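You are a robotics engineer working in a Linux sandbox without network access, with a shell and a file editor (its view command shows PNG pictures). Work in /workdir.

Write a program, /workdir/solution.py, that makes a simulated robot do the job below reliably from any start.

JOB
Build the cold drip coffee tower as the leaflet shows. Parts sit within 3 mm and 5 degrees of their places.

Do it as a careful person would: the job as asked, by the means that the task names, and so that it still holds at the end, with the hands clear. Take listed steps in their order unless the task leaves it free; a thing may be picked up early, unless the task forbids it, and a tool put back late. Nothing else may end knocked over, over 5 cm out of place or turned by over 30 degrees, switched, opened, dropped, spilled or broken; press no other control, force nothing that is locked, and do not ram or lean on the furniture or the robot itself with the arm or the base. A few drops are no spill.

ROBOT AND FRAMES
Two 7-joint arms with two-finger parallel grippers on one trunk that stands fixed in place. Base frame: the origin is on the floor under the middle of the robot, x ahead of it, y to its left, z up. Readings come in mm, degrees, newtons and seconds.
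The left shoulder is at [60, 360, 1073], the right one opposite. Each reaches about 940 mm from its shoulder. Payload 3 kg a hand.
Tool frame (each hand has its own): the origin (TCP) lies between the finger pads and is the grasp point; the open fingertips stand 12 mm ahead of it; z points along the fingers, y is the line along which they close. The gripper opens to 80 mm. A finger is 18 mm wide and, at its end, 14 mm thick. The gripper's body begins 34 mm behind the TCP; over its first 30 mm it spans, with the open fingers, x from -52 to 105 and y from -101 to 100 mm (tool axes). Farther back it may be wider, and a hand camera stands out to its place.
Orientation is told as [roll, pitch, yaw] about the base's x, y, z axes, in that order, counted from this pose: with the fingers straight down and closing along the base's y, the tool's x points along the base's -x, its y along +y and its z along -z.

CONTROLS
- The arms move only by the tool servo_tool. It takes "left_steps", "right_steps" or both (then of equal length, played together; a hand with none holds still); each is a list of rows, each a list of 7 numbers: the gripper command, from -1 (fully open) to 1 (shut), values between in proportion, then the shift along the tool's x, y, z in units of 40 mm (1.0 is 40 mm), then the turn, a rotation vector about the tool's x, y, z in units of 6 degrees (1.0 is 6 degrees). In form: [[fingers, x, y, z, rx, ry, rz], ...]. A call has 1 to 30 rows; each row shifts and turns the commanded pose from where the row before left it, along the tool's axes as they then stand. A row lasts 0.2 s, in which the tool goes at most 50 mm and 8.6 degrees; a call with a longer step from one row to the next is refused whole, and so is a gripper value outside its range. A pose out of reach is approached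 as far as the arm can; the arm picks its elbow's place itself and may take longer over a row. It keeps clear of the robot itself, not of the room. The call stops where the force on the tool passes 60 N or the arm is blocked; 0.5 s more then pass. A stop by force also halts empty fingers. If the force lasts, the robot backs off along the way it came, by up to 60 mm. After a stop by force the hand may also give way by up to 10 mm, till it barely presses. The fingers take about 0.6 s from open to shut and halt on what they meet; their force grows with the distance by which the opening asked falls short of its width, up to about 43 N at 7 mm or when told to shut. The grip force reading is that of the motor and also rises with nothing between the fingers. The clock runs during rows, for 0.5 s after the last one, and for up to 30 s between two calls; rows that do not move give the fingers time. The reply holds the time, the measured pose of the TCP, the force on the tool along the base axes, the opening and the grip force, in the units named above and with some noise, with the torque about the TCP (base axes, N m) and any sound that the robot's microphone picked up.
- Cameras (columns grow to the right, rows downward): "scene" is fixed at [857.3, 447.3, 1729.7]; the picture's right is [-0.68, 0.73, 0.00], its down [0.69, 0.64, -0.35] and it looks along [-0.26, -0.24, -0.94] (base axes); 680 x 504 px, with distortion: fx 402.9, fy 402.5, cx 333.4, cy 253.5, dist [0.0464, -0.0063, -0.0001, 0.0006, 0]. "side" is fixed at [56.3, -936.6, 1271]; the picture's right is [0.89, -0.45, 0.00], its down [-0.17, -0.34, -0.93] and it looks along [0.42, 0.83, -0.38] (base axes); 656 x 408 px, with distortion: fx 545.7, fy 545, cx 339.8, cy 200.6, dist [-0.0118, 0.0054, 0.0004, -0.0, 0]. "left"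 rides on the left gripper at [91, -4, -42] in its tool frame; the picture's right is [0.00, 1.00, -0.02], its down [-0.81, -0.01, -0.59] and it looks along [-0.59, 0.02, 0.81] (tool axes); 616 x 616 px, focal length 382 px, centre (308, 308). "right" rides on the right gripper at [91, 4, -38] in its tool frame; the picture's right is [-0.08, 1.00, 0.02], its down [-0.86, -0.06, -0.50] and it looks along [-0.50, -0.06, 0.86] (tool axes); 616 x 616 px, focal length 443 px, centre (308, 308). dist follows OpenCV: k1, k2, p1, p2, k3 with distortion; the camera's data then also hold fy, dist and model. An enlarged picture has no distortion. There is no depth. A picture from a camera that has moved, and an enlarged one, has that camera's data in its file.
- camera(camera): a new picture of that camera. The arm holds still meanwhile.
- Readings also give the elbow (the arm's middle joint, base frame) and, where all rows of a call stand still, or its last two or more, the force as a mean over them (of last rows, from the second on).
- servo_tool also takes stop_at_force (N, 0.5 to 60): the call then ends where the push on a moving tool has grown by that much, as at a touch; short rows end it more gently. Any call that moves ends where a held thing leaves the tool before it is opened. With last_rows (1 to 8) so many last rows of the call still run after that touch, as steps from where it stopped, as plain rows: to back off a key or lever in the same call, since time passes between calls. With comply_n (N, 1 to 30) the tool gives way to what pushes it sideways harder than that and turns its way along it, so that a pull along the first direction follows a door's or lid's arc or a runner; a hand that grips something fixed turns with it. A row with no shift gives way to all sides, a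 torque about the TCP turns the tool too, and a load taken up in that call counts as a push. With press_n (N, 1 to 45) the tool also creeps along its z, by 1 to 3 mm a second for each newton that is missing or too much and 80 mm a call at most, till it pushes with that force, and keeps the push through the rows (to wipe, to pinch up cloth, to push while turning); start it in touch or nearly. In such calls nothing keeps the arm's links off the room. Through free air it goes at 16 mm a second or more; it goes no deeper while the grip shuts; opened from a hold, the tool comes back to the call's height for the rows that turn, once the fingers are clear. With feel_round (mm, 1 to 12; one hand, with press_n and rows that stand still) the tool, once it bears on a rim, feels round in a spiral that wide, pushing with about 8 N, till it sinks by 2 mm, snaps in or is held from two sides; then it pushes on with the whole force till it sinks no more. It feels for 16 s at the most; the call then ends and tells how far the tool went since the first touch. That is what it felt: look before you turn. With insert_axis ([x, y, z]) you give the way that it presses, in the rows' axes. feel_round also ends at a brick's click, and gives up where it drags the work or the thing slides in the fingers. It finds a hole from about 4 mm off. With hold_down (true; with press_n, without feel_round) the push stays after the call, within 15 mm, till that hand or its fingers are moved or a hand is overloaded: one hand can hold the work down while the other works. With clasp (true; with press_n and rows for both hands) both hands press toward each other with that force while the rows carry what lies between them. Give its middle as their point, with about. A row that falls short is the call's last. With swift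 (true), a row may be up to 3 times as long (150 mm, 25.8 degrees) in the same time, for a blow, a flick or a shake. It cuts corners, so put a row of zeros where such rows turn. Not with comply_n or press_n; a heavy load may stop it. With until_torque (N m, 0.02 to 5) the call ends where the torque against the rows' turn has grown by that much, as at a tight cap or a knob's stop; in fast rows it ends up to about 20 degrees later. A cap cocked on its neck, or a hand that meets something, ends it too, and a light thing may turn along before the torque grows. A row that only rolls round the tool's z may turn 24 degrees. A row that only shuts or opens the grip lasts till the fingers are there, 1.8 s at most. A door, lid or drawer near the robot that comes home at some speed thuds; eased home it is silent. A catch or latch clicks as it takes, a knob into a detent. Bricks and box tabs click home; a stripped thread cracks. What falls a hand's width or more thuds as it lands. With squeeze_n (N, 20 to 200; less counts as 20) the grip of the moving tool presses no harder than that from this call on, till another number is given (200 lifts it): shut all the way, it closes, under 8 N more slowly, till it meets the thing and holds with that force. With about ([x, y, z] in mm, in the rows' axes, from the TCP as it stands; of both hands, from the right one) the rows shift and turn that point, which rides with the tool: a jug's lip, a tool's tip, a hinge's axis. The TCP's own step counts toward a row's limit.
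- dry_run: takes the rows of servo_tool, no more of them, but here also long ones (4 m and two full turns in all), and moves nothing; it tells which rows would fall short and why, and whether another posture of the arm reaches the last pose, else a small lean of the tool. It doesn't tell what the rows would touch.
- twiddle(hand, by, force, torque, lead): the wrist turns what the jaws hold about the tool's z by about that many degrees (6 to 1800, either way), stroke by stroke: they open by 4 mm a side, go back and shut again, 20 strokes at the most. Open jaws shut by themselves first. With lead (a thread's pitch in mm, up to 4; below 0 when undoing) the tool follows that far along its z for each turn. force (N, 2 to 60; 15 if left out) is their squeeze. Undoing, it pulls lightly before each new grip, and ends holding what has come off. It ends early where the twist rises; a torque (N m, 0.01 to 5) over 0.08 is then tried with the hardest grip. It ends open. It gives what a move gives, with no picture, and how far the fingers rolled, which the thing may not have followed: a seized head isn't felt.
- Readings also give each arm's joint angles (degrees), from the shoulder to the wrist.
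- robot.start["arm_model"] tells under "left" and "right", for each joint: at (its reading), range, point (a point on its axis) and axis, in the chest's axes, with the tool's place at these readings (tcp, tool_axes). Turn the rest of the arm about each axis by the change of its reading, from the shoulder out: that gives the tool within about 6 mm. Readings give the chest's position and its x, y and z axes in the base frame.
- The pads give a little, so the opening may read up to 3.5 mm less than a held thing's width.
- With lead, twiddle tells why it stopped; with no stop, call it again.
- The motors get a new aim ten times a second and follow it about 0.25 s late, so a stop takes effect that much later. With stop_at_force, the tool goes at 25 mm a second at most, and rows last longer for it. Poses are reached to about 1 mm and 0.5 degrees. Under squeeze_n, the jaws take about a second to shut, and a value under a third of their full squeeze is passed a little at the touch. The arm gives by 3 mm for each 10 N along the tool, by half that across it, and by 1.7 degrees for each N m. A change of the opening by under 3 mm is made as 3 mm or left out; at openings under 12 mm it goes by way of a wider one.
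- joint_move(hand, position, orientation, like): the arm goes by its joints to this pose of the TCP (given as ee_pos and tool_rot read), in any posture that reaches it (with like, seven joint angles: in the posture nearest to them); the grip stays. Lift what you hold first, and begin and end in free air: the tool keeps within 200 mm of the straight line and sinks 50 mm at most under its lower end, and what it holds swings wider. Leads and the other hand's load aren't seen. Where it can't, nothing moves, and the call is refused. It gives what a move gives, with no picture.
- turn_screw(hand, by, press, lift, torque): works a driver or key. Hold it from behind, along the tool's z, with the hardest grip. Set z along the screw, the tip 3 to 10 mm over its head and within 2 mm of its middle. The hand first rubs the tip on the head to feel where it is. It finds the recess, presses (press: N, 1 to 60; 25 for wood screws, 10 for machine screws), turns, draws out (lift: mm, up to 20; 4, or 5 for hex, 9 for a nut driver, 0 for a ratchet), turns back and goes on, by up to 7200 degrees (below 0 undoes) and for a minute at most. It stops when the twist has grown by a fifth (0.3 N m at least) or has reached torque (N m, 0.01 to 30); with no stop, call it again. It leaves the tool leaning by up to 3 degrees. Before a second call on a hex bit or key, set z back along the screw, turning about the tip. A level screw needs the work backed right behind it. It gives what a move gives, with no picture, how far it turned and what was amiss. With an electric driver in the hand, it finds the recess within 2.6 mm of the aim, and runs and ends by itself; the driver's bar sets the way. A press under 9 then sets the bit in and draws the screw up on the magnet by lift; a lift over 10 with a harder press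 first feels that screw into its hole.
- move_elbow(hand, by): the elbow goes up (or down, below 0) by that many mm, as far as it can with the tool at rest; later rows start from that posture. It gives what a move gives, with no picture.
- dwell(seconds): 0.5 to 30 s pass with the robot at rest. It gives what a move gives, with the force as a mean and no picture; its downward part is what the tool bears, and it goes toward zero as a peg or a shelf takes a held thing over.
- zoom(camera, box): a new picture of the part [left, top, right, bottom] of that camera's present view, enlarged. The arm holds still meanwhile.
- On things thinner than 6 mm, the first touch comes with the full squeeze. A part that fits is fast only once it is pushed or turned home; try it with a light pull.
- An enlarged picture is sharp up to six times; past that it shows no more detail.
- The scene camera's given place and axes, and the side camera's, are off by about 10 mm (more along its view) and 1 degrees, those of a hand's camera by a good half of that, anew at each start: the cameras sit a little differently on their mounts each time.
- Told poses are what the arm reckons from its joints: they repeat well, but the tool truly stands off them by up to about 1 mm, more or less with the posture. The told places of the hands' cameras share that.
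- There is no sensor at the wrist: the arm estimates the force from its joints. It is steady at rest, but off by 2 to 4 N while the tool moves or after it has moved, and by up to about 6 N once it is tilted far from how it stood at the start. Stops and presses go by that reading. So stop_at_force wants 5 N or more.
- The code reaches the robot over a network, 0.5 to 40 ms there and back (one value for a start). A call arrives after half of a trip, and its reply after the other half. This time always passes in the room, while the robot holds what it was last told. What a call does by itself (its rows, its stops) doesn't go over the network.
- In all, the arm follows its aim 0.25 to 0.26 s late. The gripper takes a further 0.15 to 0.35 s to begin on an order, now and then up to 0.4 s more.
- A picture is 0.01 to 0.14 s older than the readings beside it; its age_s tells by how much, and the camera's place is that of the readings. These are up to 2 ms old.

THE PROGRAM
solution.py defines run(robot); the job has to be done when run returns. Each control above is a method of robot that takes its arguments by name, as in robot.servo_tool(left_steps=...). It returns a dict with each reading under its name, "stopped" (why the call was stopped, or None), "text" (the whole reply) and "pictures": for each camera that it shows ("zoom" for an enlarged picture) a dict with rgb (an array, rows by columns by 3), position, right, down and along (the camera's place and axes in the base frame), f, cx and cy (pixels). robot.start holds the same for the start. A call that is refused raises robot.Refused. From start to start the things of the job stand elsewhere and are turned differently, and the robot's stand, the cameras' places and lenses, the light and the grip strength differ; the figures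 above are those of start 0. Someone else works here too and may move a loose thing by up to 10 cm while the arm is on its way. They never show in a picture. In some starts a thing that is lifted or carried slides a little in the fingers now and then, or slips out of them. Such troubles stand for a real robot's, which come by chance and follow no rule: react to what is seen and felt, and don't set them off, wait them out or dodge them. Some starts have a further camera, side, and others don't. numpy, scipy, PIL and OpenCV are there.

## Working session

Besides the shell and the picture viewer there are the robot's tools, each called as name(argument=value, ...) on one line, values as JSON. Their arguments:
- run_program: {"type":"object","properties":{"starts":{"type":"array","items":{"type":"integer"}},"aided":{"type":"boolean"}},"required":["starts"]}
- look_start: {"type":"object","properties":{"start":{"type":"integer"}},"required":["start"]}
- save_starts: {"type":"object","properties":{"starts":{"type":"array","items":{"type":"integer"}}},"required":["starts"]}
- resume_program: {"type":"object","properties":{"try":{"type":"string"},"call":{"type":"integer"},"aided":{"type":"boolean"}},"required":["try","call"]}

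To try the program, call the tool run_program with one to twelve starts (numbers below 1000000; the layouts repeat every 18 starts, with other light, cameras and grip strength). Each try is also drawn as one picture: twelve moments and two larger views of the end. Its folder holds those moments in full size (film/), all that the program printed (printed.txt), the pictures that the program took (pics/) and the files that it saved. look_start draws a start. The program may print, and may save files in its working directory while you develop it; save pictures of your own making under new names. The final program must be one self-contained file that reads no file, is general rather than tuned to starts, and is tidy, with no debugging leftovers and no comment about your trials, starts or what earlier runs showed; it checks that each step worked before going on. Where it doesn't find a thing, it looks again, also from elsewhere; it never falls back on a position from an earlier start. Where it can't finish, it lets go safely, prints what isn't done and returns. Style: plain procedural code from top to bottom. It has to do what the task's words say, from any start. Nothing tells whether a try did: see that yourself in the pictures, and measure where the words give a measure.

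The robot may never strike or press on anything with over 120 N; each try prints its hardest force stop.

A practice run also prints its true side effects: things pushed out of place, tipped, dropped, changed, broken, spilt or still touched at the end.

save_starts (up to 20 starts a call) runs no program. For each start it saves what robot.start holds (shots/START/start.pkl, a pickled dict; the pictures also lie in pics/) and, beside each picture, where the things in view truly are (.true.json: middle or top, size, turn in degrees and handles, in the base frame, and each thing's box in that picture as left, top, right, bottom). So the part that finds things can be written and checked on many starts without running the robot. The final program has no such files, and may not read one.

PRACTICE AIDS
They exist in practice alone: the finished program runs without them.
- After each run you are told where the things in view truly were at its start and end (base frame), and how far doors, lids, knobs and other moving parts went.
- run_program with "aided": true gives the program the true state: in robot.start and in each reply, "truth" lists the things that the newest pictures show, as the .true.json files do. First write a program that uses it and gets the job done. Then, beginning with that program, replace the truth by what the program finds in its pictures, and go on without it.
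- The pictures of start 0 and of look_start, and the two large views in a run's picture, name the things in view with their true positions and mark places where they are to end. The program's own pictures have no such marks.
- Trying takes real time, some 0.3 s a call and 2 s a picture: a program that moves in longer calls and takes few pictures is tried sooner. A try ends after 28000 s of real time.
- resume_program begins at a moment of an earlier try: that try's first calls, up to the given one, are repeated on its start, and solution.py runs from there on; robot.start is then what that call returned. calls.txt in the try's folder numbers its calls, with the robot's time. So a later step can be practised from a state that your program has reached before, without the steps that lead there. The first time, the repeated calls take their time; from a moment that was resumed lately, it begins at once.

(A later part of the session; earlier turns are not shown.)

```bash
cd /workdir && cat src/5_plan.py
```

```text
# ---------------------------------------------------------------------------------------------
# Choosing hands and grasps
# ---------------------------------------------------------------------------------------------

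# In the leaflet's order: the height of each part's seat over the table, the heights over that seat
# at which it enters a close fit, and the parts that it fits into.
STEPS = {
    "upright": SimpleNamespace(height=7.6, gates=[20.4], mates=["base", "upright"]),
    "carafe": SimpleNamespace(height=23.6, gates=[5], mates=["base", "upright"]),
    "pale shelf": SimpleNamespace(height=122.3, gates=[116.3, 96.3], mates=["upright"]),
    "grounds glass": SimpleNamespace(height=124.3, gates=[12], mates=["pale shelf"]),
    "shower screen": SimpleNamespace(height=166.3, gates=[20], mates=["grounds glass", "pale shelf"]),
    "dark shelf": SimpleNamespace(height=218.5, gates=[20], mates=["upright"]),
    "water tank": SimpleNamespace(height=220.5, gates=[12], mates=["dark shelf"]),
    "drip valve": SimpleNamespace(height=212.5, gates=[96, 16], mates=["water tank", "dark shelf"]),
    "tank lid": SimpleNamespace(height=301.5, gates=[39, 7], mates=["drip valve", "water tank", "dark shelf"]),
}

UPRIGHTS = ["first upright", "second upright"]
ORDER = UPRIGHTS + list(STEPS)[1:]

# How far the tool is lifted and drawn back just before a grasp, and after letting go.
NEAR, AWAY = (18, 8), (10, 80)

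SLANTS, TILTS = range(-45, 46, 15), range(-90, 91, 15)


def grasp(place, width, tilt, cost=0.0):
    """A grasp with the pads' middle at a place in the part's frame, closing along its y and tilted about it."""
    return SimpleNamespace(pose=place @ DOWN @ turn(y=tilt) @ shift(z=-3), width=width, cost=cost)


def pad_drop(tilt):
    """How far the lowest corner of a tilted pad lies under its middle."""
    return 9 * np.cos(np.radians(tilt)) + 8.75 * abs(np.sin(np.radians(tilt)))


def lying_grasps(holds):
    """Across a slim part as it lies on the table. A hold is its place, width, height over the table and cost."""
    return [grasp(shift(z=z * W.tall) @ turn(y=90) @ shift(z=pad_drop(tilt) + 1.2 - height * W.wide) @ turn(z=yaw),
                  width * W.wide, tilt, cost + (tilt / 50) ** 2)
            for z, width, height, cost in holds for yaw in (0, 180) for tilt in SLANTS]


def upright_grasps():
    """Across an upright, or by its faces."""
    across = lying_grasps(((65, 60, 6, 0.4), (95, 60, 6, 0), (135, 34, 6, 1), (195, 34, 6, 3)))
    return across + [grasp(shift(z=z * W.tall) @ turn(z=90), 12 * W.wide, tilt, cost)
                     for z, cost in ((100, 0), (145, 0.5), (205, 1)) for tilt in TILTS[::2]]


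def shelf_grasps(kind):
    """Across a shelf, from its hole to an end or a side, or by its faces."""
    hole, grasps = SHAPES[kind][0].holes[-1].a * W.wide, []
    for tilt in SLANTS:
        height, cost = pad_drop(tilt) + 1.2, (tilt / 50) ** 2
        grasps += [grasp(shift(x * W.wide, 0, height), 60 * W.wide, tilt, cost + abs(x) / 50)
                   for x in (-68, -35, 0, 35, 68)]
        inner = np.sqrt(hole ** 2 - (8.75 / np.cos(np.radians(tilt))) ** 2)
        grasps += [grasp(turn(z=yaw) @ shift(0, side * (outer + inner) / 2, height), outer - inner, tilt, cost + 2.5)
                   for yaw, outer in ((90, 80 * W.wide), (0, 30 * W.wide)) for side in (-1, 1)]
    faces = ((73, 0, -30), (73, 0, 0), (73, 0, 30), (73, 23, 45), (-73, 23, 135),
             *itertools.product((-33, 33), (21,), (60, 90, 120)))
    return grasps + [grasp(shift(x * W.wide, y * W.wide, 7 * W.tall) @ turn(z=yaw) @ turn(y=90) @ turn(z=roll),
                           14 * W.tall, 0) for x, y, yaw in faces for roll in (-90, 90)]


def round_grasps(kind):
    """Across a round part, from above or from the side."""
    if kind == "shower screen":
        return [grasp(shift(z=20.3 * W.tall + pad_drop(tilt) - abs(tilt) / 30), 7 * W.wide, tilt, (tilt / 30) ** 2)
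                for tilt in TILTS]
    if kind == "tank lid":
        return [grasp(shift(z=7.5 * W.tall + pad_drop(tilt)), 62 * W.wide, tilt, (tilt / 70) ** 2) for tilt in TILTS]
    holds = {"carafe": [(30, 60, 0.5)], "grounds glass": [(52, 54, 0), (24, 54, 0.5)],
             "water tank": [(76, 62, 0), (40, 62, 0.5)], "drip valve": [(118, 12, 0), (65, 6, 0.5)]}[kind]
    grasps = [grasp(shift(z=z * W.tall), width * W.wide, tilt, cost) for z, width, cost in holds for tilt in TILTS]
    if kind == "carafe":
        # By the neck, clear of the shoulder. Only the fingers' thin ends may fit between the uprights.
        grasps += [grasp(shift(short * np.sign(tilt), 0, 67 * W.tall + pad_drop(tilt)), 48.6 * W.wide, tilt, short / 6)
                   for tilt in TILTS for short in (0, 2.5, 5) if abs(tilt) > 40 or not short]
    return grasps + lying_grasps(((118, 12, 6.2, 1), (70, 6, 7.8, 1.5)) if kind == "drip valve" else ())


def overturned_grasps(kind):
    """Across a round part from below, for one that has fallen over."""
    z, width = {"carafe": (14, 60), "grounds glass": (21, 54), "shower screen": (1.5, 45), "water tank": (21, 62),
                "drip valve": (16, 10), "tank lid": (7.5, 62)}[kind]
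    return [grasp(shift(z=z * W.tall), width * W.wide, 180 + tilt, 1) for tilt in TILTS]


def grasps_of(item):
    """The grasps in which the open hand clears the part itself."""
    grasps = (upright_grasps() if item.kind == "upright" else
              shelf_grasps(item.kind) if item.kind.endswith("shelf") else round_grasps(item.kind))
    if item.solids[0].round and lean(item.pose) > 60:
        grasps += overturned_grasps(item.kind)
    spheres = np.hstack(hand_spheres("left", np.array([option.pose for option in grasps]), open_for(grasps)))
    clear = gaps(spheres, [moved(item, np.eye(4))]) > 1.5
    return [option for option, free in zip(grasps, clear) if free and option.width < 76]


def symmetries(kind, step=15):
    """The turns that leave a part as it is."""
    return np.array([turn(z=yaw) for yaw in range(0, 360, step if SHAPES[kind][0].round else 180)])


def open_for(grasps, spare=8):
    return np.array([min(max(option.width, 8) + spare, 80) for option in grasps])


def spare_in_seat(name):
    """How much wider than a part the fingers are reckoned with at its seat. The uprights yield a little."""
    return -2 if name == "carafe" else 3


def raised(poses, height, back=0.0):
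    """Tool poses lifted and drawn back along the tool."""
    return shift(z=height) @ poses @ shift(z=-back)


def seat_of(name):
    height = STEPS[W.items[name].kind].height * W.tall
    return W.items["base"].pose @ shift(W.sides.get(name, 0) * SLOT * W.wide, 0, height)


def over_seat(name):
    return W.items[name].pose[2, 3] - seat_of(name)[2, 3]


def on_tower(name):
    """Whether a part is somewhere on the way down into its seat."""
    off = inverse(seat_of(name)) @ W.items[name].pose
    return length(off[:2, 3]) < 16 and -5 < off[2, 3] < hover_height(W.items[name].kind) and lean(off) < 20


def kit_without(*names):
    return [item for name, item in W.items.items() if name not in names]


def surroundings(*names):
    return kit_without(*names) + W.fixtures


def obstacles_for(hand, name):
    """What is in a hand's way while it handles a part and the other hand watches."""
    angles = W.post[other(hand)]
    return surroundings(name) + robot_things(other(hand), tool_at(other(hand), angles), angles, 80)


def best_turns(hand, grasps, turns, costs, ends):
    """For each grasp, the cheapest of its symmetric turns."""
    best = costs.reshape(len(grasps), -1).argmin(axis=1)
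    return [SimpleNamespace(hand=hand, grasp=option, turn=turns[k], cost=costs[row * len(turns) + k] + option.cost / 2,
                            angles=ends[row * len(turns) + k]) for row, (option, k) in enumerate(zip(grasps, best))]


def pick_options(hand, name, grasps, places):
    """For each grasp, the best way to take a part with it, on the way to the posture in which it is placed."""
    item = W.items[name]
    turns = symmetries(item.kind)
    tools = np.concatenate([item.pose @ turns @ option.pose for option in grasps])
    stations = ((0, 0), (3, 25), AWAY) if on_tower(name) else ((0, 0), (50, 0), NEAR, (45, 35))
    paths = np.stack([raised(tools, *station) for station in stations], axis=1)
    openings = np.repeat(open_for(grasps, spare_in_seat(name) if on_tower(name) else 8), len(turns))
    costs, ends = judge_paths(hand, paths, openings, obstacles_for(hand, name))
    onward = np.repeat([move.angles if np.isfinite(move.cost) else EASY_POSTURE for move in places], len(turns), axis=0)
    return best_turns(hand, grasps, turns, costs + (span(ends, onward) / 120) ** 2, ends)


def hover_height(kind):
    return STEPS[kind].gates[0] * W.tall + 6


def crowding(tools, widths):
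    """The cost of the fingers' thick backs coming close to the uprights, which have a little play in their slots."""
    back = np.array([(x, min(18.1 - 0.36 * z, 26.3), z, 0) for x in (-10, 10) for z in range(-34, 11)])
    spheres = np.hstack([carried(tools @ [turn(z=yaw) @ shift(y=width / 2) for width in widths], back)
                         for yaw in (0, 180)])
    gap = gaps(spheres, [W.items[name] for name in UPRIGHTS])
    return np.where(gap < -2, np.inf, 12 * np.maximum(-gap, 0) ** 2)


def place_options(hand, name, grasps, spot):
    """For each grasp, the best way to put a part into its seat, or down on a spot of the table if one is given."""
    item = W.items[name]
    turns = symmetries(item.kind)
    seat, hover = (seat_of(name), hover_height(item.kind)) if spot is None else (spot, 20)
    tools = np.concatenate([seat @ turns @ option.pose for option in grasps])
    stations = (0, 0), (3, 25), AWAY, (hover / 2, 0), (hover, 0), (hover + 10, 30), (hover + 25, 80)
    paths = np.stack([raised(tools, *station) for station in stations], axis=1)
    openings = np.repeat(open_for(grasps, spare_in_seat(name)), len(turns))
    costs, ends = judge_paths(hand, paths, openings, obstacles_for(hand, name))
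    live, spheres = np.flatnonzero(np.isfinite(costs)), spheres_in([moved(item, seat)])
    for station in (-2, -1) if len(live) else ():
        load = carried(paths[live, station] @ inverse(tools[live]), spheres)
        costs[live] += tightness(gaps(load, surroundings(name)), 4) / 2
    if name == "carafe" and len(live):
        costs[live] += crowding(tools[live], openings[live] + 2)
    return best_turns(hand, grasps, turns, costs, ends)


def cheapest(options, count):
    return sorted((option for option in options if np.isfinite(option.cost)), key=lambda option: option.cost)[:count]


def pairings(kind, giver, given, grasps):
    """For each grasp, its cheapest turn in which the other hand can take the part from the giver."""
    turns, taker = symmetries(kind, 45), other(giver)
    tools = np.concatenate([inverse(given.pose) @ turns @ option.pose for option in grasps])
    opening, openings = open_for([given])[0], np.repeat(open_for(grasps), len(turns))
    in_the_way = wrist_things(giver) + finger_things(-1, opening) + finger_things(1, opening)
    gap = np.min([gaps(np.hstack(hand_spheres(taker, poses, openings)), in_the_way)
                  for poses in (tools, tools @ shift(z=-40), shift(z=40) @ tools)], axis=0)
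    costs = 2 * tightness(gap, 4) + 4 * np.maximum(tools[:, 2, 2], 0) ** 2
    return best_turns(taker, grasps, turns, costs, tools)


def meeting(name, giver, given, taken):
    """Where in the air two hands best meet with these grasps: the giver's and the taker's postures and the cost."""
    item, taker, count = W.items[name], other(giver), 300
    level = item.solids[0].round and lean(item.pose) < 30
    rotations = Rotation.from_quat(W.random.normal(size=(count, 4)) * ((0, 0, 1, 1) if level else 1))
    places = W.random.uniform((450, -200, W.table + 110), (760, 260, W.table + 400), (3 * count, 3))
    places = places[np.argsort(peril(name, places) + W.random.uniform(0, 2.5, 3 * count))[:count]]
    poses = np.array([frame(rotation, place) for rotation, place in zip(rotations.as_matrix(), places)])
    poses = poses @ shift(*-ball(moved(item, np.eye(4)))[0])
    offers, takes = poses @ given.pose, poses @ taken.turn @ taken.grasp.pose
    opening = np.full(count, 80.0)
    giving = judge_paths(giver, np.stack([offers @ shift(z=-60), offers], axis=1), opening, surroundings(name))
    taking = judge_paths(taker, np.stack([takes, takes @ shift(z=-60)], axis=1), opening, surroundings(name))
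    load = carried(poses, spheres_in([moved(item, np.eye(4))]))
    room = np.minimum(gaps(load, surroundings(name)), heights(load))
    found, costs = [], giving[0] + taking[0] + 2 * peril(name, places) + 2 * tightness(room, 15)
    for k in np.argsort(costs)[:5]:
        cost = costs[k]
        for first, second, angles, across in ((giver, taker, giving[1][k], taking[1][k]),
                                              (taker, giver, taking[1][k], giving[1][k])):
            body = robot_things(first, (offers if first == giver else takes)[k], angles, 80)
            cost += 2 * tightness(gaps(arm_spheres(second, across[None]), body), 15)[0]
        postures = {"offer": giving[1][k], "angles": taking[1][k]}
        found.append(SimpleNamespace(**{**vars(taken), **postures, "cost": cost / 2}))
    return min(found, key=lambda option: option.cost)


def letdowns(move):
    """How often this hand and much the same grasp have been tried in vain in the present step."""
    return sum(tried.hand == move.hand and length((tried.grasp.pose - move.grasp.pose) @ (0, 0, -30, 1)) < 12
               for tried in W.tried)


def plan(name, spot=None):
    """The cheapest way to get a part to its seat or a spot, as a pick, any handovers and the placing, and its cost."""
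    item = W.items[name]
    grasps = grasps_of(item)
    picks, places, ways = {}, {}, []
    for hand in HANDS:
        own = [W.held[hand]] if hand in W.held else []
        places[hand] = place_options(hand, name, own + grasps, spot)
        picks[hand] = ([SimpleNamespace(hand=hand, grasp=option, cost=0.0) for option in own] if W.held else
                       pick_options(hand, name, grasps, places[hand]))
        ways += zip(picks[hand], places[hand])

    def total(way):
        return sum(move.cost + 0.8 * letdowns(move) for move in way) + 1.5 * (len(way) - 2) if way else np.inf

    best = min(ways, key=total)
    if on_tower(name) and not W.held and spot is None:
        return ((best[0], best[0]) if np.isfinite(total(best)) else ()), 0.0
    for handovers in (1, 2):
        if total(best) < 3 + 3 * handovers:
            break
        ways = []
        for hand in HANDS:
            ends = cheapest(places[other(hand) if handovers == 1 else hand], 14 if handovers == 1 else 4)
            backward = [pairings(item.kind, hand, end.grasp, grasps) for end in ends if handovers == 2]
            for pick in cheapest(picks[hand], 12 // handovers if ends else 0):
                if handovers == 1:
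                    passes = pairings(item.kind, hand, pick.grasp, [end.grasp for end in ends])
                    ways += [(pick, taken, end) for taken, end in zip(passes, ends)]
                    continue
                passes = pairings(item.kind, hand, pick.grasp, grasps)
                ways += [(pick, taken,
                          SimpleNamespace(hand=hand, grasp=end.grasp, turn=inverse(back.turn), cost=back.cost), end)
                         for end, backs in zip(ends, backward) for taken, back in zip(passes, backs)]
        for way in sorted(ways, key=total)[:6]:
            if total(way) + handovers < total(best):
                met = [meeting(name, before.hand, before.grasp, taken) for before, taken in zip(way, way[1:-1])]
                for move, taken in zip(met, way[1:]):
                    move.cost += taken.cost
                best = min(best, (way[0], *met, way[-1]), key=total)
    return (best if np.isfinite(total(best)) else ()), total(best)


def cost_in_turn(name, pose):
    """What it will cost to install a part from a pose, once the parts before it are in place."""
    items, held = W.items, W.held
    W.items = {**items, **{key: moved(items[key], seat_of(key)) for key in ORDER[:ORDER.index(name)]}}
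    W.items[name], W.held = moved(items[name], pose), {}
    cost = plan(name)[1]
    W.items, W.held = items, held
    return cost


def free_spots(name):
    """Poses in which a part could rest on the table, the roomiest first."""
    item = resting(W.items[name].kind, RESTS[W.items[name].kind][0])
    poses = np.array([shift(*cell) @ turn(z=W.random.uniform(0, 360)) @ item.pose
                      for cell in W.random.choice(FLOOR_PLAN[W.inward > 30], 500)])
    spheres = carried(poses, spheres_in([moved(item, np.eye(4))]))
    to_edge = (on_floor_plan(W.inward, spheres) - spheres[..., 3]).min(axis=1)
    room = np.minimum(gaps(spheres, surroundings(name)), to_edge)
    spots = []
    for k in np.argsort(-room):
        if room[k] > 12 and all(length(poses[k, :3, 3] - spot[:3, 3]) > 40 for spot in spots):
            spots.append(poses[k])
    return spots[:14]


def plan_relay(name, cost):
    """A spot on the table by way of which a part is installed for less than this cost, and the way there."""
    best, spots = (None, ()), [(cost_in_turn(name, spot), spot) for spot in free_spots(name)]
    for onward, spot in sorted(spots, key=lambda pair: pair[0]):
        if onward + 4 < cost:
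            way, there = plan(name, spot)
            if there + onward + 3 < cost:
                cost, best = there + onward + 3, (spot, way)
    return best


def order_uprights():
    """Name the uprights, and give them their slots, in the order that is easiest."""
    lying, choices = [W.items[name] for name in UPRIGHTS], []
    for pair, side in itertools.product((lying, lying[::-1]), (-1, 1)):
        W.items.update(zip(UPRIGHTS, pair))
        W.sides = dict(zip(UPRIGHTS, (side, -side)))
        choices.append((sum(min(cost_in_turn(name, W.items[name].pose), 30) for name in UPRIGHTS), pair, W.sides))
    _, pair, W.sides = min(choices, key=lambda choice: choice[0])
    W.items.update(zip(UPRIGHTS, pair))
```

```bash
cd /workdir && cat src/8_job.py
```

```text
# ---------------------------------------------------------------------------------------------
# The job
# ---------------------------------------------------------------------------------------------

# Offsets at which a close fit is tried, and how many setbacks are borne.
PECKS = [(0, 0), (0, 0), (1.5, 1), (-1.5, 1), (0, -2), (-3, -1), (3, -1), (0, 3.5)]
PATIENCE = 12

# The cost above which a part is better moved to another spot first.
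AWKWARD = 12

# The parts that have play in their seats.
LOOSE = ["grounds glass", "shower screen", "water tank", "tank lid"]


def grip(name, move):
    """Close on a part, and tell from the opening whether it is held."""
    set_opening(move.hand, 0)
    if not -4.5 < W.reply[move.hand + "_gripper_width"] - move.grasp.width < (1.2 if name == "carafe" else 3.5):
        set_opening(move.hand, open_for([move.grasp])[0])
        return False
    W.held[move.hand] = SimpleNamespace(**vars(move.grasp), name=name, hand=move.hand)
    return True


def let_go(hand, lift, back):
    """Open just enough to free the part, least of all between the uprights or in a narrow glass, and draw back."""
    name, tool = W.held.pop(hand).name, tool_now(hand)
    spare = {"carafe": np.interp(W.wide, (0.95, 1.1), (3.3, 4.5)),
             "shower screen": np.interp(W.wide, (0.85, 0.95), (3.8, 7))}.get(name, 6)
    set_opening(hand, W.reply[hand + "_gripper_width"] + spare)
    glide(hand, raised(tool, lift, back), 6)


def pick(name, move):
    """Take a part, looking at it twice on the way in, and lift it unless it is on the tower."""
    hand, item, in_tower = move.hand, W.items[name], on_tower(name)
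    leaning = abs(lean(item.pose) - np.array(RESTS[item.kind])).min() > 0.5
    spread = [2, 2, 0.6, leaning, leaning, 2 * (20 < lean(item.pose) < 160 or not item.solids[0].round)]
    set_opening(hand, open_for([move.grasp], spare_in_seat(name) + 3.5 if in_tower else 8)[0])
    travel(hand, move.angles)
    command("dwell", seconds=0.5)
    start = tool_now(hand)
    for station, step in (((3, 25) if in_tower else NEAR, 5), ((0, 0), 2)):
        seen = any(refit([look(camera, ball(item)[0], ball(item)[1] + 30)], name, spread, beyond=doubt)
                   for camera, doubt in ((hand, 0), (other(hand), 5), ("scene", 8)))
        target = raised(W.items[name].pose @ move.turn @ move.grasp.pose, *station)
        if not seen or misfit(name, item.pose)[0] > 10 or glide(hand, target, step, force=6):
            glide(hand, start, 6)
            raise Setback(f"the {name} is not where it was")
    if not grip(name, move):
        glide(hand, start, 6)
        raise Setback(f"the fingers missed the {name}")
    if not in_tower:
        glide(hand, raised(tool_now(hand), 50), 4)


def hand_over(name, move):
    taker, giver = move.hand, other(move.hand)
    travel(giver, move.offer)
    command("dwell", seconds=0.5)
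    sight_held(giver)
    set_opening(taker, open_for([move.grasp], 12)[0])
    travel(taker, move.angles)
    command("dwell", seconds=0.5)
    refit([look(taker)], name, [2, 2, 2, 0.5, 0.5, 0.5], tool_now(taker))
    target = W.items[name].pose @ move.turn @ move.grasp.pose
    glide(taker, raised(target, 0, 35), 5, force=7)
    if glide(taker, target, 3, force=7) or not grip(name, move):
        glide(taker, raised(target, 0, 60))
        raise Setback(f"the other hand missed the {name}")
    let_go(giver, 0, 60)
    travel(giver, W.post[giver])


def sight_held(hand):
    """Measure how a part sits in the fingers. Where it has slid far, the way ahead has to be planned anew."""
    name = W.held[hand].name
    before = W.items[name]
    views = [look(camera, ball(before)[0], ball(before)[1] + 40) for camera in (hand, other(hand), "scene")]
    refit(views, name, PLAY, tool_now(hand))
    if max(misfit(name, before.pose)) > 6:
        raise Setback(f"the {name} has slid in the fingers")


def line_up(name, move, offset):
    """Bring a held part to an offset from its seat, looking and correcting until it is there."""
    for _ in range(4):
        sight_joint(name, move.hand)
        goal = seat_of(name) @ shift(*offset) @ move.turn
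        if max(misfit(name, tool_now(move.hand) @ inverse(move.grasp.pose))) > 7:
            raise Setback(f"the {name} has slid in the fingers")
        if max(misfit(name, goal)) < 3:
            return settle(move.hand, goal @ W.held[move.hand].pose)
        glide(move.hand, goal @ W.held[move.hand].pose, 5, force=8)
    raise Setback(f"the {name} does not come over its seat")


def is_past(name, gate):
    return over_seat(name) < max(gate - 7, 0.62 * gate)


def enter(name, move, gate):
    """Ease a held part into a close fit. Where it lands on the rim, feel for the way in, or else begin anew."""
    hand, rim, shallow = move.hand, gate, gate < 10
    for x, y in PECKS:
        line_up(name, move, (x, y, max(rim, gate) + 3.5))
        down = over_seat(name) + 8.5 - (0 if shallow else gate)
        if not glide(hand, raised(tool_now(hand), -down), 0.5, force=7) or is_past(name, gate):
            return
        rim = over_seat(name)
        feel_down(hand)
        if is_past(name, gate) or (shallow and over_seat(name) < rim - 2.5):
            return correct(W.built, shift(*(W.items[name].pose - seat_of(name))[:2, 3]))
        glide(hand, raised(tool_now(hand), max(rim, gate) + 4 - over_seat(name)), 3)
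    raise Setback(f"the {name} does not go into its seat")


def centre_over_seat(name, move, height):
    """Bring a held part onto its seat's axis, so high over the seat."""
    settle(move.hand, shift(z=height) @ seat_of(name) @ move.turn @ W.held[move.hand].pose)


def insert(name, move):
    """Lower a held part through its close fits until the seat bears it, and see that it is there."""
    hand = move.hand
    for gate in W.tall * np.array(STEPS[W.items[name].kind].gates):
        if not is_past(name, gate):
            enter(name, move, gate)
    for leeway in (1.0, 1.6, np.inf):
        if over_seat(name) < 4 or not glide(hand, raised(tool_now(hand), 3 - over_seat(name)), 3, force=7):
            if name in LOOSE:
                centre_over_seat(name, move, 2.8)
            if over_seat(name) > 1.5:
                glide(hand, raised(tool_now(hand), -6 - over_seat(name)), 0.5, force=5)
        sight_joint(name, hand)
        centred = name not in LOOSE or length((W.items[name].pose - seat_of(name))[:2, 3]) < leeway
        if centred and over_seat(name) < np.clip(0.5 * gate, 3.3, 9):
            return
        centre_over_seat(name, move, over_seat(name) + 1.5)
    raise Setback(f"the {name} sticks above its seat")


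def is_seated(name, turned=np.eye(4)):
    """Whether a part is in its seat. It cannot truly be lower than that, whatever the cameras say."""
    distance, angle = misfit(name, shift(z=np.clip(over_seat(name), -3, 0)) @ seat_of(name) @ turned)
    return distance < 3.3 and angle < 4


def place(name, move):
    hand = move.hand
    if not on_tower(name):
        travel(hand, move.angles)
    command("dwell", seconds=0.5)
    try:
        insert(name, move)
    except Setback:
        if hand in W.held:
            glide(hand, raised(tool_now(hand), max(hover_height(W.items[name].kind) - over_seat(name), 0)), 4, force=12)
        glide(hand, raised(tool_now(hand), 25, 80), 5, force=12)
        raise
    let_go(hand, *AWAY)
    sight_joint(name, hand)
    if not is_seated(name, move.turn):
        raise Setback(f"the {name} sits askew")


def lay_down(name, move, spot):
    hand = move.hand
    travel(hand, move.angles)
    command("dwell", seconds=0.5)
    sight_held(hand)
    target = spot @ move.turn @ W.held[hand].pose
    if glide(hand, raised(target, 30), 5, force=7) or glide(hand, raised(target, 6), 3, force=7):
        glide(hand, raised(tool_now(hand), 50))
        raise Setback(f"there is no room to put the {name} down")
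    glide(hand, raised(target, -6), 0.5, force=5)
    let_go(hand, 25, 50)
    W.items[name] = moved(W.items[name], spot)


def fetch(name, way):
    """Get a part into the hand and the grasp in which it is to be placed."""
    W.at_hand = name
    if not way:
        raise Setback(f"no free way was found for the {name}")
    travel(other(way[0].hand), W.post[other(way[0].hand)])
    W.tried.append(way[0])
    if not W.held:
        pick(name, way[0])
    for move in way[1:-1]:
        W.tried.append(move)
        hand_over(name, move)


def relay(name, cost):
    """Move a part that is awkward to install from where it is to a better spot. Tells whether it did."""
    spot, way = plan_relay(name, cost) if cost > AWKWARD else (None, ())
    if way:
        fetch(name, way)
        lay_down(name, way[-1], spot)
        W.tried = []
    return bool(way)


def put_aside():
    """Put whatever is held down on a free spot."""
    for name in {hold.name for hold in W.held.values()}:
        if not relay(name, np.inf):
            raise Setback(f"no spot was found for the {name}")


def install(name):
    if any(hold.name != name for hold in W.held.values()):
        put_aside()
    if W.held or not is_seated(name):
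        way, cost = plan(name)
        if relay(name, cost):
            way, cost = plan(name)
        fetch(name, way)
        place(name, way[-1])
    W.items[name] = moved(W.items[name], seat_of(name))
    W.built.append(name)
    W.tried = []


def make_way(name):
    """Move a part early if it will be awkward to take once the tower has grown."""
    put_aside()
    relay(name, np.mean([cost_in_turn(name, shift(x, y) @ W.items[name].pose) for x, y in ((3, 0), (-2, 3), (-2, -3))]))


def take_stock():
    """See where the tower is and that its parts are in place, and find again a part that got away."""
    missed = sight_tower()
    if "base" in missed:
        search("base")
        missed = sight_tower()
    if not W.held and W.at_hand not in W.built:
        search(W.at_hand)
    for name in sorted(set(missed) - {"base"}, key=ORDER.index):
        search(name)
        if not is_seated(name):
            W.built.remove(name)


def still_to_do():
    return [name for name in ORDER if name not in W.built]


def build(doubtful):
    """Install the parts in the leaflet's order, taking stock after each setback and at the end."""
    waiting = ORDER[2:]
    for attempt in range(PATIENCE):
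        try:
            W.astray = True
            while doubtful:
                search(doubtful.pop(0))
            if attempt:
                take_stock()
            W.astray = False
            if not W.sides:
                order_uprights()
            if not still_to_do():
                return
            while waiting:
                make_way(waiting[0])
                del waiting[0]
            for name in still_to_do():
                install(name)
        except (Setback, W.robot.Refused) as setback:
            print("Setback:", setback)


def withdraw():
    """Put down whatever is still held, and take the hands clear."""
    try:
        put_aside()
    except Setback:
        for hand in list(W.held):
            glide(hand, raised(tool_now(hand), W.table - tool_now(hand)[2, 3]), 3, force=6)
            let_go(hand, 25, 50)
    stand_back()


def begin(robot):
    vars(W).clear()
    W.robot, W.reply, W.random, W.lens = robot, robot.start, np.random.default_rng(0), robot.start["pictures"]
    W.arms, W.told_mount, W.post, W.post_aim = {}, {}, {}, {}
    W.items, W.sides, W.held, W.tried, W.built, W.at_hand = {}, {}, {}, [], ["base"], "base"
    W.grip, W.trim = {hand: -1.0 for hand in HANDS}, {hand: np.zeros(13) for hand in HANDS}
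    W.scene, W.table, W.astray = camera_pose(W.lens["scene"]), 0.0, False
    for hand in HANDS:
        learn_arm(hand, robot.start)
        W.told_mount[hand] = inverse(tool_now(hand)) @ camera_pose(W.lens[hand])


def run(robot):
    begin(robot)
    try:
        build(survey())
        withdraw()
    except (Setback, robot.Refused) as setback:
        print("Setback:", setback)
    print("Not done: " + ", ".join(still_to_do()) if still_to_do() else "The tower is built.")
```

```bash
cd /workdir && grep -v "swing\|fit#\|check\|opening" runs/042_start202/dev.txt | cut -c1-220 | head -70; cat runs/042_start202/printed.txt | head -30; ls runs/042_start202; cat fv.py | head -60; cat src/dev.py
```

```text
   locate water tank 0.47 1330
   locate water tank 0.39 1330
   locate water tank 0.59 1684
   locate base 0.89 2213
   locate upright 0.85 578
   locate upright 0.73 1077
   locate pale shelf 0.77 1096
   locate dark shelf 0.79 1464
   locate valve holder 0.62 920
   locate tank lid 0.88 499
   locate grounds glass 0.73 1623
   locate water tank 0.60 1683
   locate carafe 0.38 656
   locate shower screen 0.74 520
SURVEY table 849.0 wide 1.106 tall 1.101 (1.1, 1.25, 1.23) {'base': [723.0, 143.0], 'first up': [685.0, 491.0], 'second u': [683.0, 364.0], 'pale she': [886.0, 502.0], 'dark she': [581.0, 152.0], 'valve ho': [826.0, -92.
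PICK shower screen r[0,0,34 t0 - w7]9.8 t 87.2 state 0 call 47
   glide r 131.1 pick [  2.   -0.4 -54.5] left [ 0.6 -0.2  0.6] 0.2 dF [-1.5  0.   1.5] w 16.0 
   glide r 134.3 pick [  0.9  -0.5 -25.1] left [-0.1  0.3 -0.2] 0.3 dF [ 1.   1.2 -1.4] w 16.0 
   grip shower screen 7.7 7.7 47.8 True
   glide r 139.2 pick [ 0.  0. 50.] left [0.  0.6 1.1] 0.1 dF [ 1.4 -0.9 -0.9] w 7.7 
LAY_DOWN shower screen r[0,0,34 t0 - w7]0.7 t 139.2 state 1 call 60
   glide r 151.7 lay_down [  0.3   0.6 -95.2] left [-0.2  0.5  1.4] 0.5 dF [-1.2  0.7  0.6] w 7.7 
   glide r 153.9 lay_down [ -0.2   0.5 -22.6] left [ 0.2 -0.2 -0.5] 0.4 dF [ 1.2 -1.7  0.6] w 7.7 
   glide r 157.8 lay_down [  0.2  -0.2 -12.5] left [-0.4  0.1 -6.6] 0.3 dF [-1.6  1.1 -0.4] w 7.7 HIT
   glide r 162.9 let_go [-0.4 -0.2 75. ] left [ 0.5  0.3 -0.6] 0.1 dF [-0.9  0.1  0. ] w 14.7 
PICK water tank l[-1,0,86 t30 v w68]0.3 t 175.1 state 2 call 76
   glide l 185.7 pick [ 10.6  -9.5 -50.1] left [-0.2 -0.8  0.5] 0.4 dF [-1.3  0.4 -0.1] w 77.0 
   glide l 189.4 pick [  2.6  -3.2 -24.1] left [ 0.8 -0.5  0.7] 0.1 dF [ 0.9 -1.5  1.1] w 77.0 
   grip water tank 68.6 67.5 46.9 True
   ! servo_tool 194.1 stopped in row 13 (left hand): the held thing left the tool; the commanded pose is now the measured one
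Setback: the water tank slipped out of the fingers
   LIKELIEST#0 water tank ['s25', 'l26'] sh 0.74 n 396 [835.9 174.6 896.1] lean 0 ([836.0, 175.0, 897.0], 0)
   LIKELIEST#1 water tank ['s25', 'l26', 'l27'] sh 0.64 n 777 [836.  174.3 896.9] lean 0 ([836.0, 175.0, 897.0], 0)
PICK water tank l[1,0,86 t30 ^ w68]0.4 t 228.2 state 3 call 110
   glide l 251.7 pick [ 11.    8.6 -50.9] left [-0.1 -1.1 -0.6] 0.3 dF [-0.4  0.   0.4] w 76.6 
   glide l 255.3 pick [  3.7   0.9 -25.6] left [-0.6  0.7  0.3] 0.4 dF [ 1.4 -0.3  0.2] w 76.6 
   grip water tank 68.6 68.5 47.2 True
   glide l 260.2 pick [ 0.  0. 50.] left [ 0.3 -0.4  1. ] 0.0 dF [-0.7 -0.9 -3.4] w 68.5 
LAY_DOWN water tank l[1,0,86 t30 ^ w68]0.3 t 260.2 state 4 call 121
   glide l 267.9 lay_down [  9.9  38.3 -84.3] left [-0.6 -0.7  0.1] 0.3 dF [-0.9 -0.3  1.3] w 68.5 
   glide l 270.0 lay_down [ -0.6  -0.7 -23.9] left [ 0.2 -0.   0.3] 0.3 dF [0.2 0.6 0.1] w 68.5 
   glide l 274.6 lay_down [  0.2  -0.  -11.7] left [ 0.1 -0.3 -6.6] 0.3 dF [1.4 0.3 1. ] w 68.5 HIT
   glide l 279.5 let_go [ -6.4 -24.5  68.1] left [-0.5 -0.5  0.1] 0.0 dF [-1.3 -1.7 -1.9] w 74.6 
PICK first upright l[8,0,105 t75 ^ w66]1.4 t 279.5 state 5 call 131
   glide l 293.1 pick [ -5.4  -2.4 -53.1] left [0.3 0.4 0.2] 0.2 dF [-0.5 -0.7 -0.1] w 74.6 
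   glide l 296.4 pick [ -2.6  -1.1 -25.7] left [0.1 0.1 0.2] 0.3 dF [ 1.1 -0.2  1.2] w 74.6 
   grip first upright 66.4 65.9 47.4 True
   glide l 301.3 pick [ 0.  0. 50.] left [ 0.4 -0.3  0.5] 0.0 dF [-0.6  0.5 -3.5] w 65.9 
PLACE first upright l[8,0,105 t75 ^ w66]0.7 t 301.3 state 6 call 142
   joint [76.3  0.1 74.5] -> [72.3  1.5 76.2] lean 0.6
   glide l 316.6 line_up [  5.3 -71.1 -50.3] left [ 0.7 -1.  -0.3] 0.3 dF [0.  2.4 0. ] w 65.8 
   joint [ 0.8  1.  26.3] -> [ 1.1  0.6 26.1] lean 0.2
   glide l 327.4 enter [  0.    0.  -12.4] left [ 0.3 -1.3  0.2] 0.1 dF [-0.3 -0.1  1. ] w 65.8 
   glide l 328.8 insert [  0.    0.  -10.7] left [-0.   0.   0.4] 0.0 dF [ 0.8  1.2 -0.2] w 65.8 
   glide l 331.4 insert [ 0.   0.  -8.6] left [-0.2  0.  -6. ] 0.2 dF [ 0.4 -0.5  1.6] w 65.8 HIT
   joint [ 1.  -0.1  0.1] -> [-0.2 -0.  -0.2] lean 0.3
  before release first upright off [ 0.5 -0.2 -0.2] ang 0.4 ('TRUE err', array([-0.1,  0. ,  0.6]), 'tilt', 0, 'foot 6.3')
   glide l 337.2 let_go [-4.5 77.4 29.8] left [ 0.3 -0.1 -0.4] 0.1 dF [-1.8 -1.9  0. ] w 71.8 
   joint [-0.2 -0.  -0.2] -> [ 0.1 -0.1  0.4] lean 0.1
  after release first upright off [ 0.1 -0.3  0.4] ang 0.4 ('TRUE err', array([-0.2, -0.5,  1.2]), 'tilt', 0, 'foot 6.3')
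PICK second upright l[8,0,105 t75 v w66]0.8 t 337.2 state 7 call 172
   glide l 347.0 pick [ -6.9  -1.7 -52.7] left [0.3 0.7 0.2] 0.4 dF [ 0.5  0.2 -1. ] w 74.9 
   glide l 350.3 pick [ -0.8   0.3 -25.9] left [-0.7 -0.1 -0.1] 0.3 dF [0.7 0.8 1.6] w 74.9 
   grip second upright 66.4 66.1 47.0 True
   ! servo_tool 354.3 stopped in row 9 (left hand): the held thing left the tool; the commanded pose is now the measured one
Setback: the second upright slipped out of the fingers
   LIKELIEST#2 second upright ['s52', 'l53'] sh 0.68 n 351 [683.8 490.9 855.3] lean 90 ([684.0, 491.0, 855.0], 90)
   LIKELIEST#3 second upright ['s52', 'l53', 'l54'] sh 0.63 n 624 [683.8 491.1 855.2] lean 90 ([684.0, 491.0, 855.0], 90)
PICK second upright l[8,0,72 t75 ^ w66]1.5 t 379.7 state 8 call 202
   glide l 397.6 pick [ -5.9  -1.3 -53. ] left [-0.2  0.2 -0.1] 0.3 dF [-0.3  1.9  0.3] w 74.4 
['Setback: no free way was found for the pale shelf', 'Setback: no free way was found for the pale shelf', 'Setback: no free way was found for the pale shelf', 'Setback: no free way was found for the pale shelf', 'Not done: pale shelf, grounds glass, shower screen, dark shelf, water tank, drip valve, tank lid']
calls.txt
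dev.pkl
dev.txt
film
film.png
pics
printed.txt
solution.py
"python3 fv.py run_dir fit# ... -> v/f.png"
from off import *
def loadrun(d):
    d='/workdir/runs/'+d; L=pickle.load(open(d+'/dev.pkl','rb'));vars(W).update(L['end']);W.arms={};W.astray=False;W.glass=L['end'].get('glass',GLASS_TINTS[2]);W.tried=[];W.post_aim=getattr(W,'post_aim',{});vars(W).update(L['room'] if isinstance(L['room'],dict) else {})
    for h in HANDS: learn_arm(h,L['start'])
    L['files']=sorted((f for f in glob.glob(d+'/pics/*.png') if not f.split('/')[-1].startswith('000_')),key=lambda f:int(f.split('/')[-1].split('_')[0]))
    return L
def withrgb(L,v):
    v.rgb=cv2.imread(L['files'][v.n])[...,::-1].copy();return v
if __name__=='__main__':
    ims=[]
    for a in sys.argv[1:]:
        if 'start' in a: L=loadrun(a);continue
        V,items,others,spread,pivot,res=L['fits'][int(a)]
        ims+=[cv2.resize(draw(withrgb(L,v),res,others,crop=False),(600,600),interpolation=cv2.INTER_AREA) for v in V]
    n=2 if len(ims)<=4 else 3
    ims+=[ims[0]*0]*(-len(ims)%n)
    im=np.vstack([np.hstack(ims[k:k+n]) for k in range(0,len(ims),n)])
    cv2.imwrite('/workdir/v/f.png',im if n==2 else cv2.resize(im,None,fx=.8,fy=.8,interpolation=cv2.INTER_AREA))


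# ---- dev wrapper
import pickle as _pk, time as _tm, sys as _sys, traceback as _tb, copy as _cp
np.set_printoptions(suppress=True, precision=1, linewidth=200, legacy='1.25')
_L = dict(fits=[], pics=0, states=[], path=[])
def _wrap(name):
    def deco(f):
        g = globals()[name]; globals()[name] = lambda *a, **k: f(g, *a, **k)
    return deco
def _strip(v): return SimpleNamespace(**{k: x for k, x in vars(v).items() if k not in ('rgb', 'features', 'free')})
@_wrap('look')
def _(g, *a, **k):
    v = g(*a, **k); v.n = _L['pics']; _L['pics'] += 1; _L.setdefault('views', []).append(_strip(v)); _L['views'][-1].reply = {k: x for k, x in W.reply.items() if k not in ('pictures', 'text', 'arm_model')}; return v
@_wrap('fit')
def _(g, views, items, others, spread, pivot=None):
    r = g(views, items, others, spread, pivot)
    if W.post and _sys._getframe(2).f_code.co_name not in ('locate', '<listcomp>', '<genexpr>') or _sys._getframe(3).f_code.co_name == 'sight_joint':
        _L['fits'].append(([_strip(v) for v in views], items, list(others), spread, pivot, r.items))
        print('   fit#%d' % (len(_L['fits']) - 1), items[0].kind, [v.camera[0] + str(v.n) for v in views], 'sh %.2f n %d' % (r.share, r.count), r.change[:6])
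    return r
@_wrap('command')
def _(g, c, **k):
    try: return g(c, **k)
    finally: _logc(c)
def _logc(c):
    _L['path'].append((c, W.reply['clock'], [angles_now(h) for h in HANDS], [W.reply[h + '_gripper_width'] for h in HANDS], [W.reply[h + '_ft_force'] for h in HANDS], [W.reply[h + '_torque'] for h in HANDS]))
    x = ' '.join(l for l in W.reply['text'].split('\n') if not l.startswith(('left_', 'right_', 'chest', 'clock', 'hardest', 'stops so')) and 'joints allow' not in l)
    if x and 'changed by as much as was asked' not in x or 'sound' in x: print('   !', c, W.reply['clock'], x[:250])
    _L['path'][-1] += (x,)
@_wrap('glide')
def _(g, hand, target, step=12.0, force=None):
    a = tool_now(hand); f = np.array(W.reply[hand + '_ft_force']); r = g(hand, target, step, force); b = tool_now(hand)
    if _sys._getframe(2).f_code.co_name != 'settle': print('   glide', hand[0], W.reply['clock'], _sys._getframe(2).f_code.co_name, (target - a)[:3, 3], 'left', (target - b)[:3, 3], '%.1f' % length(turn_between(b, target)), 'dF', W.reply[hand + '_ft_force'] - f, 'w', W.reply[hand + '_gripper_width'], 'HIT' * r)
    return r
@_wrap('swing')
def _(g, hand, q, *a):
    r = g(hand, q, *a)
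    if W.post: print('   swing', hand[0], W.reply['clock'], tool_now(hand)[:3, 3].round(), q.round(), 'dq %.0f' % abs(q - angles_now(hand)).max(), 'w', W.reply[hand + '_gripper_width'], 'STOPPED' * r, 'REFUSED %d' % a if a else '')
    return r
@_wrap('grip')
def _(g, name, move):
    r = g(name, move); print('   grip', name, '%.1f' % move.grasp.width, W.reply[move.hand + '_gripper_width'], W.reply[move.hand + '_gripper_force'], r); return r
def _desc(m):
    p = m.grasp.pose; return '%s[%d,%d,%d t%d %s w%d]%.1f' % (m.hand[0], *p[:3, 3], 180.4 - lean(p), '^' if p[2, 0] > .01 else 'v' if p[2, 0] < -.01 else '-', m.grasp.width, m.cost)
def _state(): return _cp.deepcopy({k: v for k, v in vars(W).items() if k not in ('robot', 'arms', 'reply', 'lens', 'inward', 'to_doubt', 'to_clutter')} | {'reply': {k: v for k, v in W.reply.items() if k != 'pictures'}})
for _n in ('pick', 'hand_over', 'place', 'lay_down'):
    @_wrap(_n)
    def _(g, name, move, *a, _n=_n):
        _L['states'].append((_n, name, move, _state()))
        print(_n.upper(), name, _desc(move), 't', W.reply['clock'], 'state', len(_L['states']) - 1, 'call', W.robot.n); return g(name, move, *a)
def _true(name):
    it = W.items[name]; c = ball(it)[0]
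    T = [t for t in _L.get('truth', []) if it.kind in t['name']]
    return min(T, key=lambda t: length(t['centre'] - c)) if T else None
def note(tag, name, move):
    seat = seat_of(name) @ move.turn; it = W.items[name]; t = _true(name); b = _true('base')
    print(' ', tag, name, 'off', (ball(it)[0] - ball(moved(it, seat))[0]) @ W.items['base'].pose[:3, :3], 'ang %.1f' % misfit(name, seat)[1],
          '' if not (t and b) else ('TRUE err', ball(it)[0] - t['centre'], 'tilt', t['tilt'], 'foot %.1f' % ((t['foot_top_z'][0] - b['foot_top_z'][0]) / _L['tall'])))
class _Robot:
    def __init__(s, r): s.r = r; s.start = r.start; s.Refused = r.Refused; s.n = 0
    def __getattr__(s, k):
        def f(**a):
            o = getattr(s.r, k)(**a); s.n += 1
            if k in ('camera', 'zoom') and o.get('truth'):
                T = o['truth']['things'] if isinstance(o['truth'], dict) else o['truth']
                _L.setdefault('truths', {})[_L['pics']] = T
                _L['truth'] = T + [t for t in _L.get('truth', []) if t['name'] not in [u['name'] for u in T]]
                for t in T:
                    if 'upright' in t['name']: _L['tall'] = max(t['size']) / 231
            return o
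        return f
@_wrap('survey')
def _(g):
    d = g(); print('SURVEY table %.1f wide %.3f tall %.3f' % (W.table, W.wide, W.tall), W.glass, {k[:8]: ball(v)[0][:2].round().tolist() for k, v in W.items.items()}, d); return d
@_wrap('run')
def _(g, robot):
    import io, contextlib
    out = io.StringIO()
    with contextlib.redirect_stdout(out):
        try: g(_Robot(robot))
        except Exception: print('CRASH', _tb.format_exc())
    open('dev.txt', 'w').write(out.getvalue()); _L['end'] = _state(); _L['room'] = {k: getattr(W, k, None) for k in ('inward', 'to_doubt', 'to_clutter', 'lens')}
    _L['start'] = {k: v for k, v in robot.start.items() if k != 'pictures'}
    _pk.dump(_L, open('dev.pkl', 'wb'))
    print([l[:110] for l in out.getvalue().split('\n') if l and not l.startswith((' ', 'PICK', 'HAND_', 'PLACE', 'SURVEY', 'before', 'after'))][-5:])
PATIENCE = 11
@_wrap('sight_joint')
def _(g, name, hand):
    a = (inverse(seat_of(name)) @ W.items[name].pose)[:3, 3]; g(name, hand); b = inverse(seat_of(name)) @ W.items[name].pose
    print('   joint', a, '->', b[:3, 3], 'lean %.1f' % lean(b))

@_wrap('feel_down')
def _(g, hand):
    a = tool_now(hand); g(hand); print('   FEEL', (tool_now(hand) - a)[:3, 3], W.reply['clock'])
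@_wrap('likeliest')
def _(g, views, name, guesses, spot):
    _L.setdefault('searches', []).append(([_strip(v) for v in views], name, guesses, _state(), _L.get('truth')))
    r = g(views, name, guesses, spot); t = _true(name)
    print('   LIKELIEST#%d' % (len(_L['searches']) - 1), name, [v.camera[0] + str(v.n) for v in views], 'sh %.2f n %d' % (r.share, r.count), ball(r.items[0])[0], 'lean %.0f' % lean(r.items[0].pose), t and (t['centre'], t['tilt'])); return r
@_wrap('locate')
def _(g, views, kind, others, side):
    r = g(views, kind, others, side)
    if not W.post: print('   locate', kind, '%.2f %d' % (r.share, r.count))
    return r
@_wrap('is_missed')
def _(g, fits):
    r = g(fits); n = sum(f.count for f in fits)
    if _sys._getframe(2).f_code.co_name != 'sight_joint': print('   check', fits[0].items[0].kind, '%.2f' % (sum(f.share * f.count for f in fits) / max(n, 1)), n, 'MISSED' * bool(r))
    return r
@_wrap('set_opening')
def _(g, hand, opening):
    g(hand, opening); print('   opening', hand[0], '%.1f' % opening, W.reply[hand + '_gripper_width'])
```

```bash
cd /workdir && ls runs/042_start202/film | head -20; ls runs/ | tail -30
```

```text
00_0s.png
01_23s.png
02_48s.png
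03_134s.png
04_171s.png
05_214s.png
06_270s.png
07_337s.png
08_423s.png
09_527s.png
10_677s.png
11_825s.png
039_start179
039_start180
039_start181
039_start182
040_start173
040_start179
041_start173
041_start183
041_start184
041_start185
041_start186
041_start187
041_start188
041_start189
041_start190
041_start191
041_start192
041_start197
042_start173
042_start193
042_start194
042_start195
042_start196
042_start198
042_start199
042_start200
042_start201
042_start202
042_start203
042_start204
```

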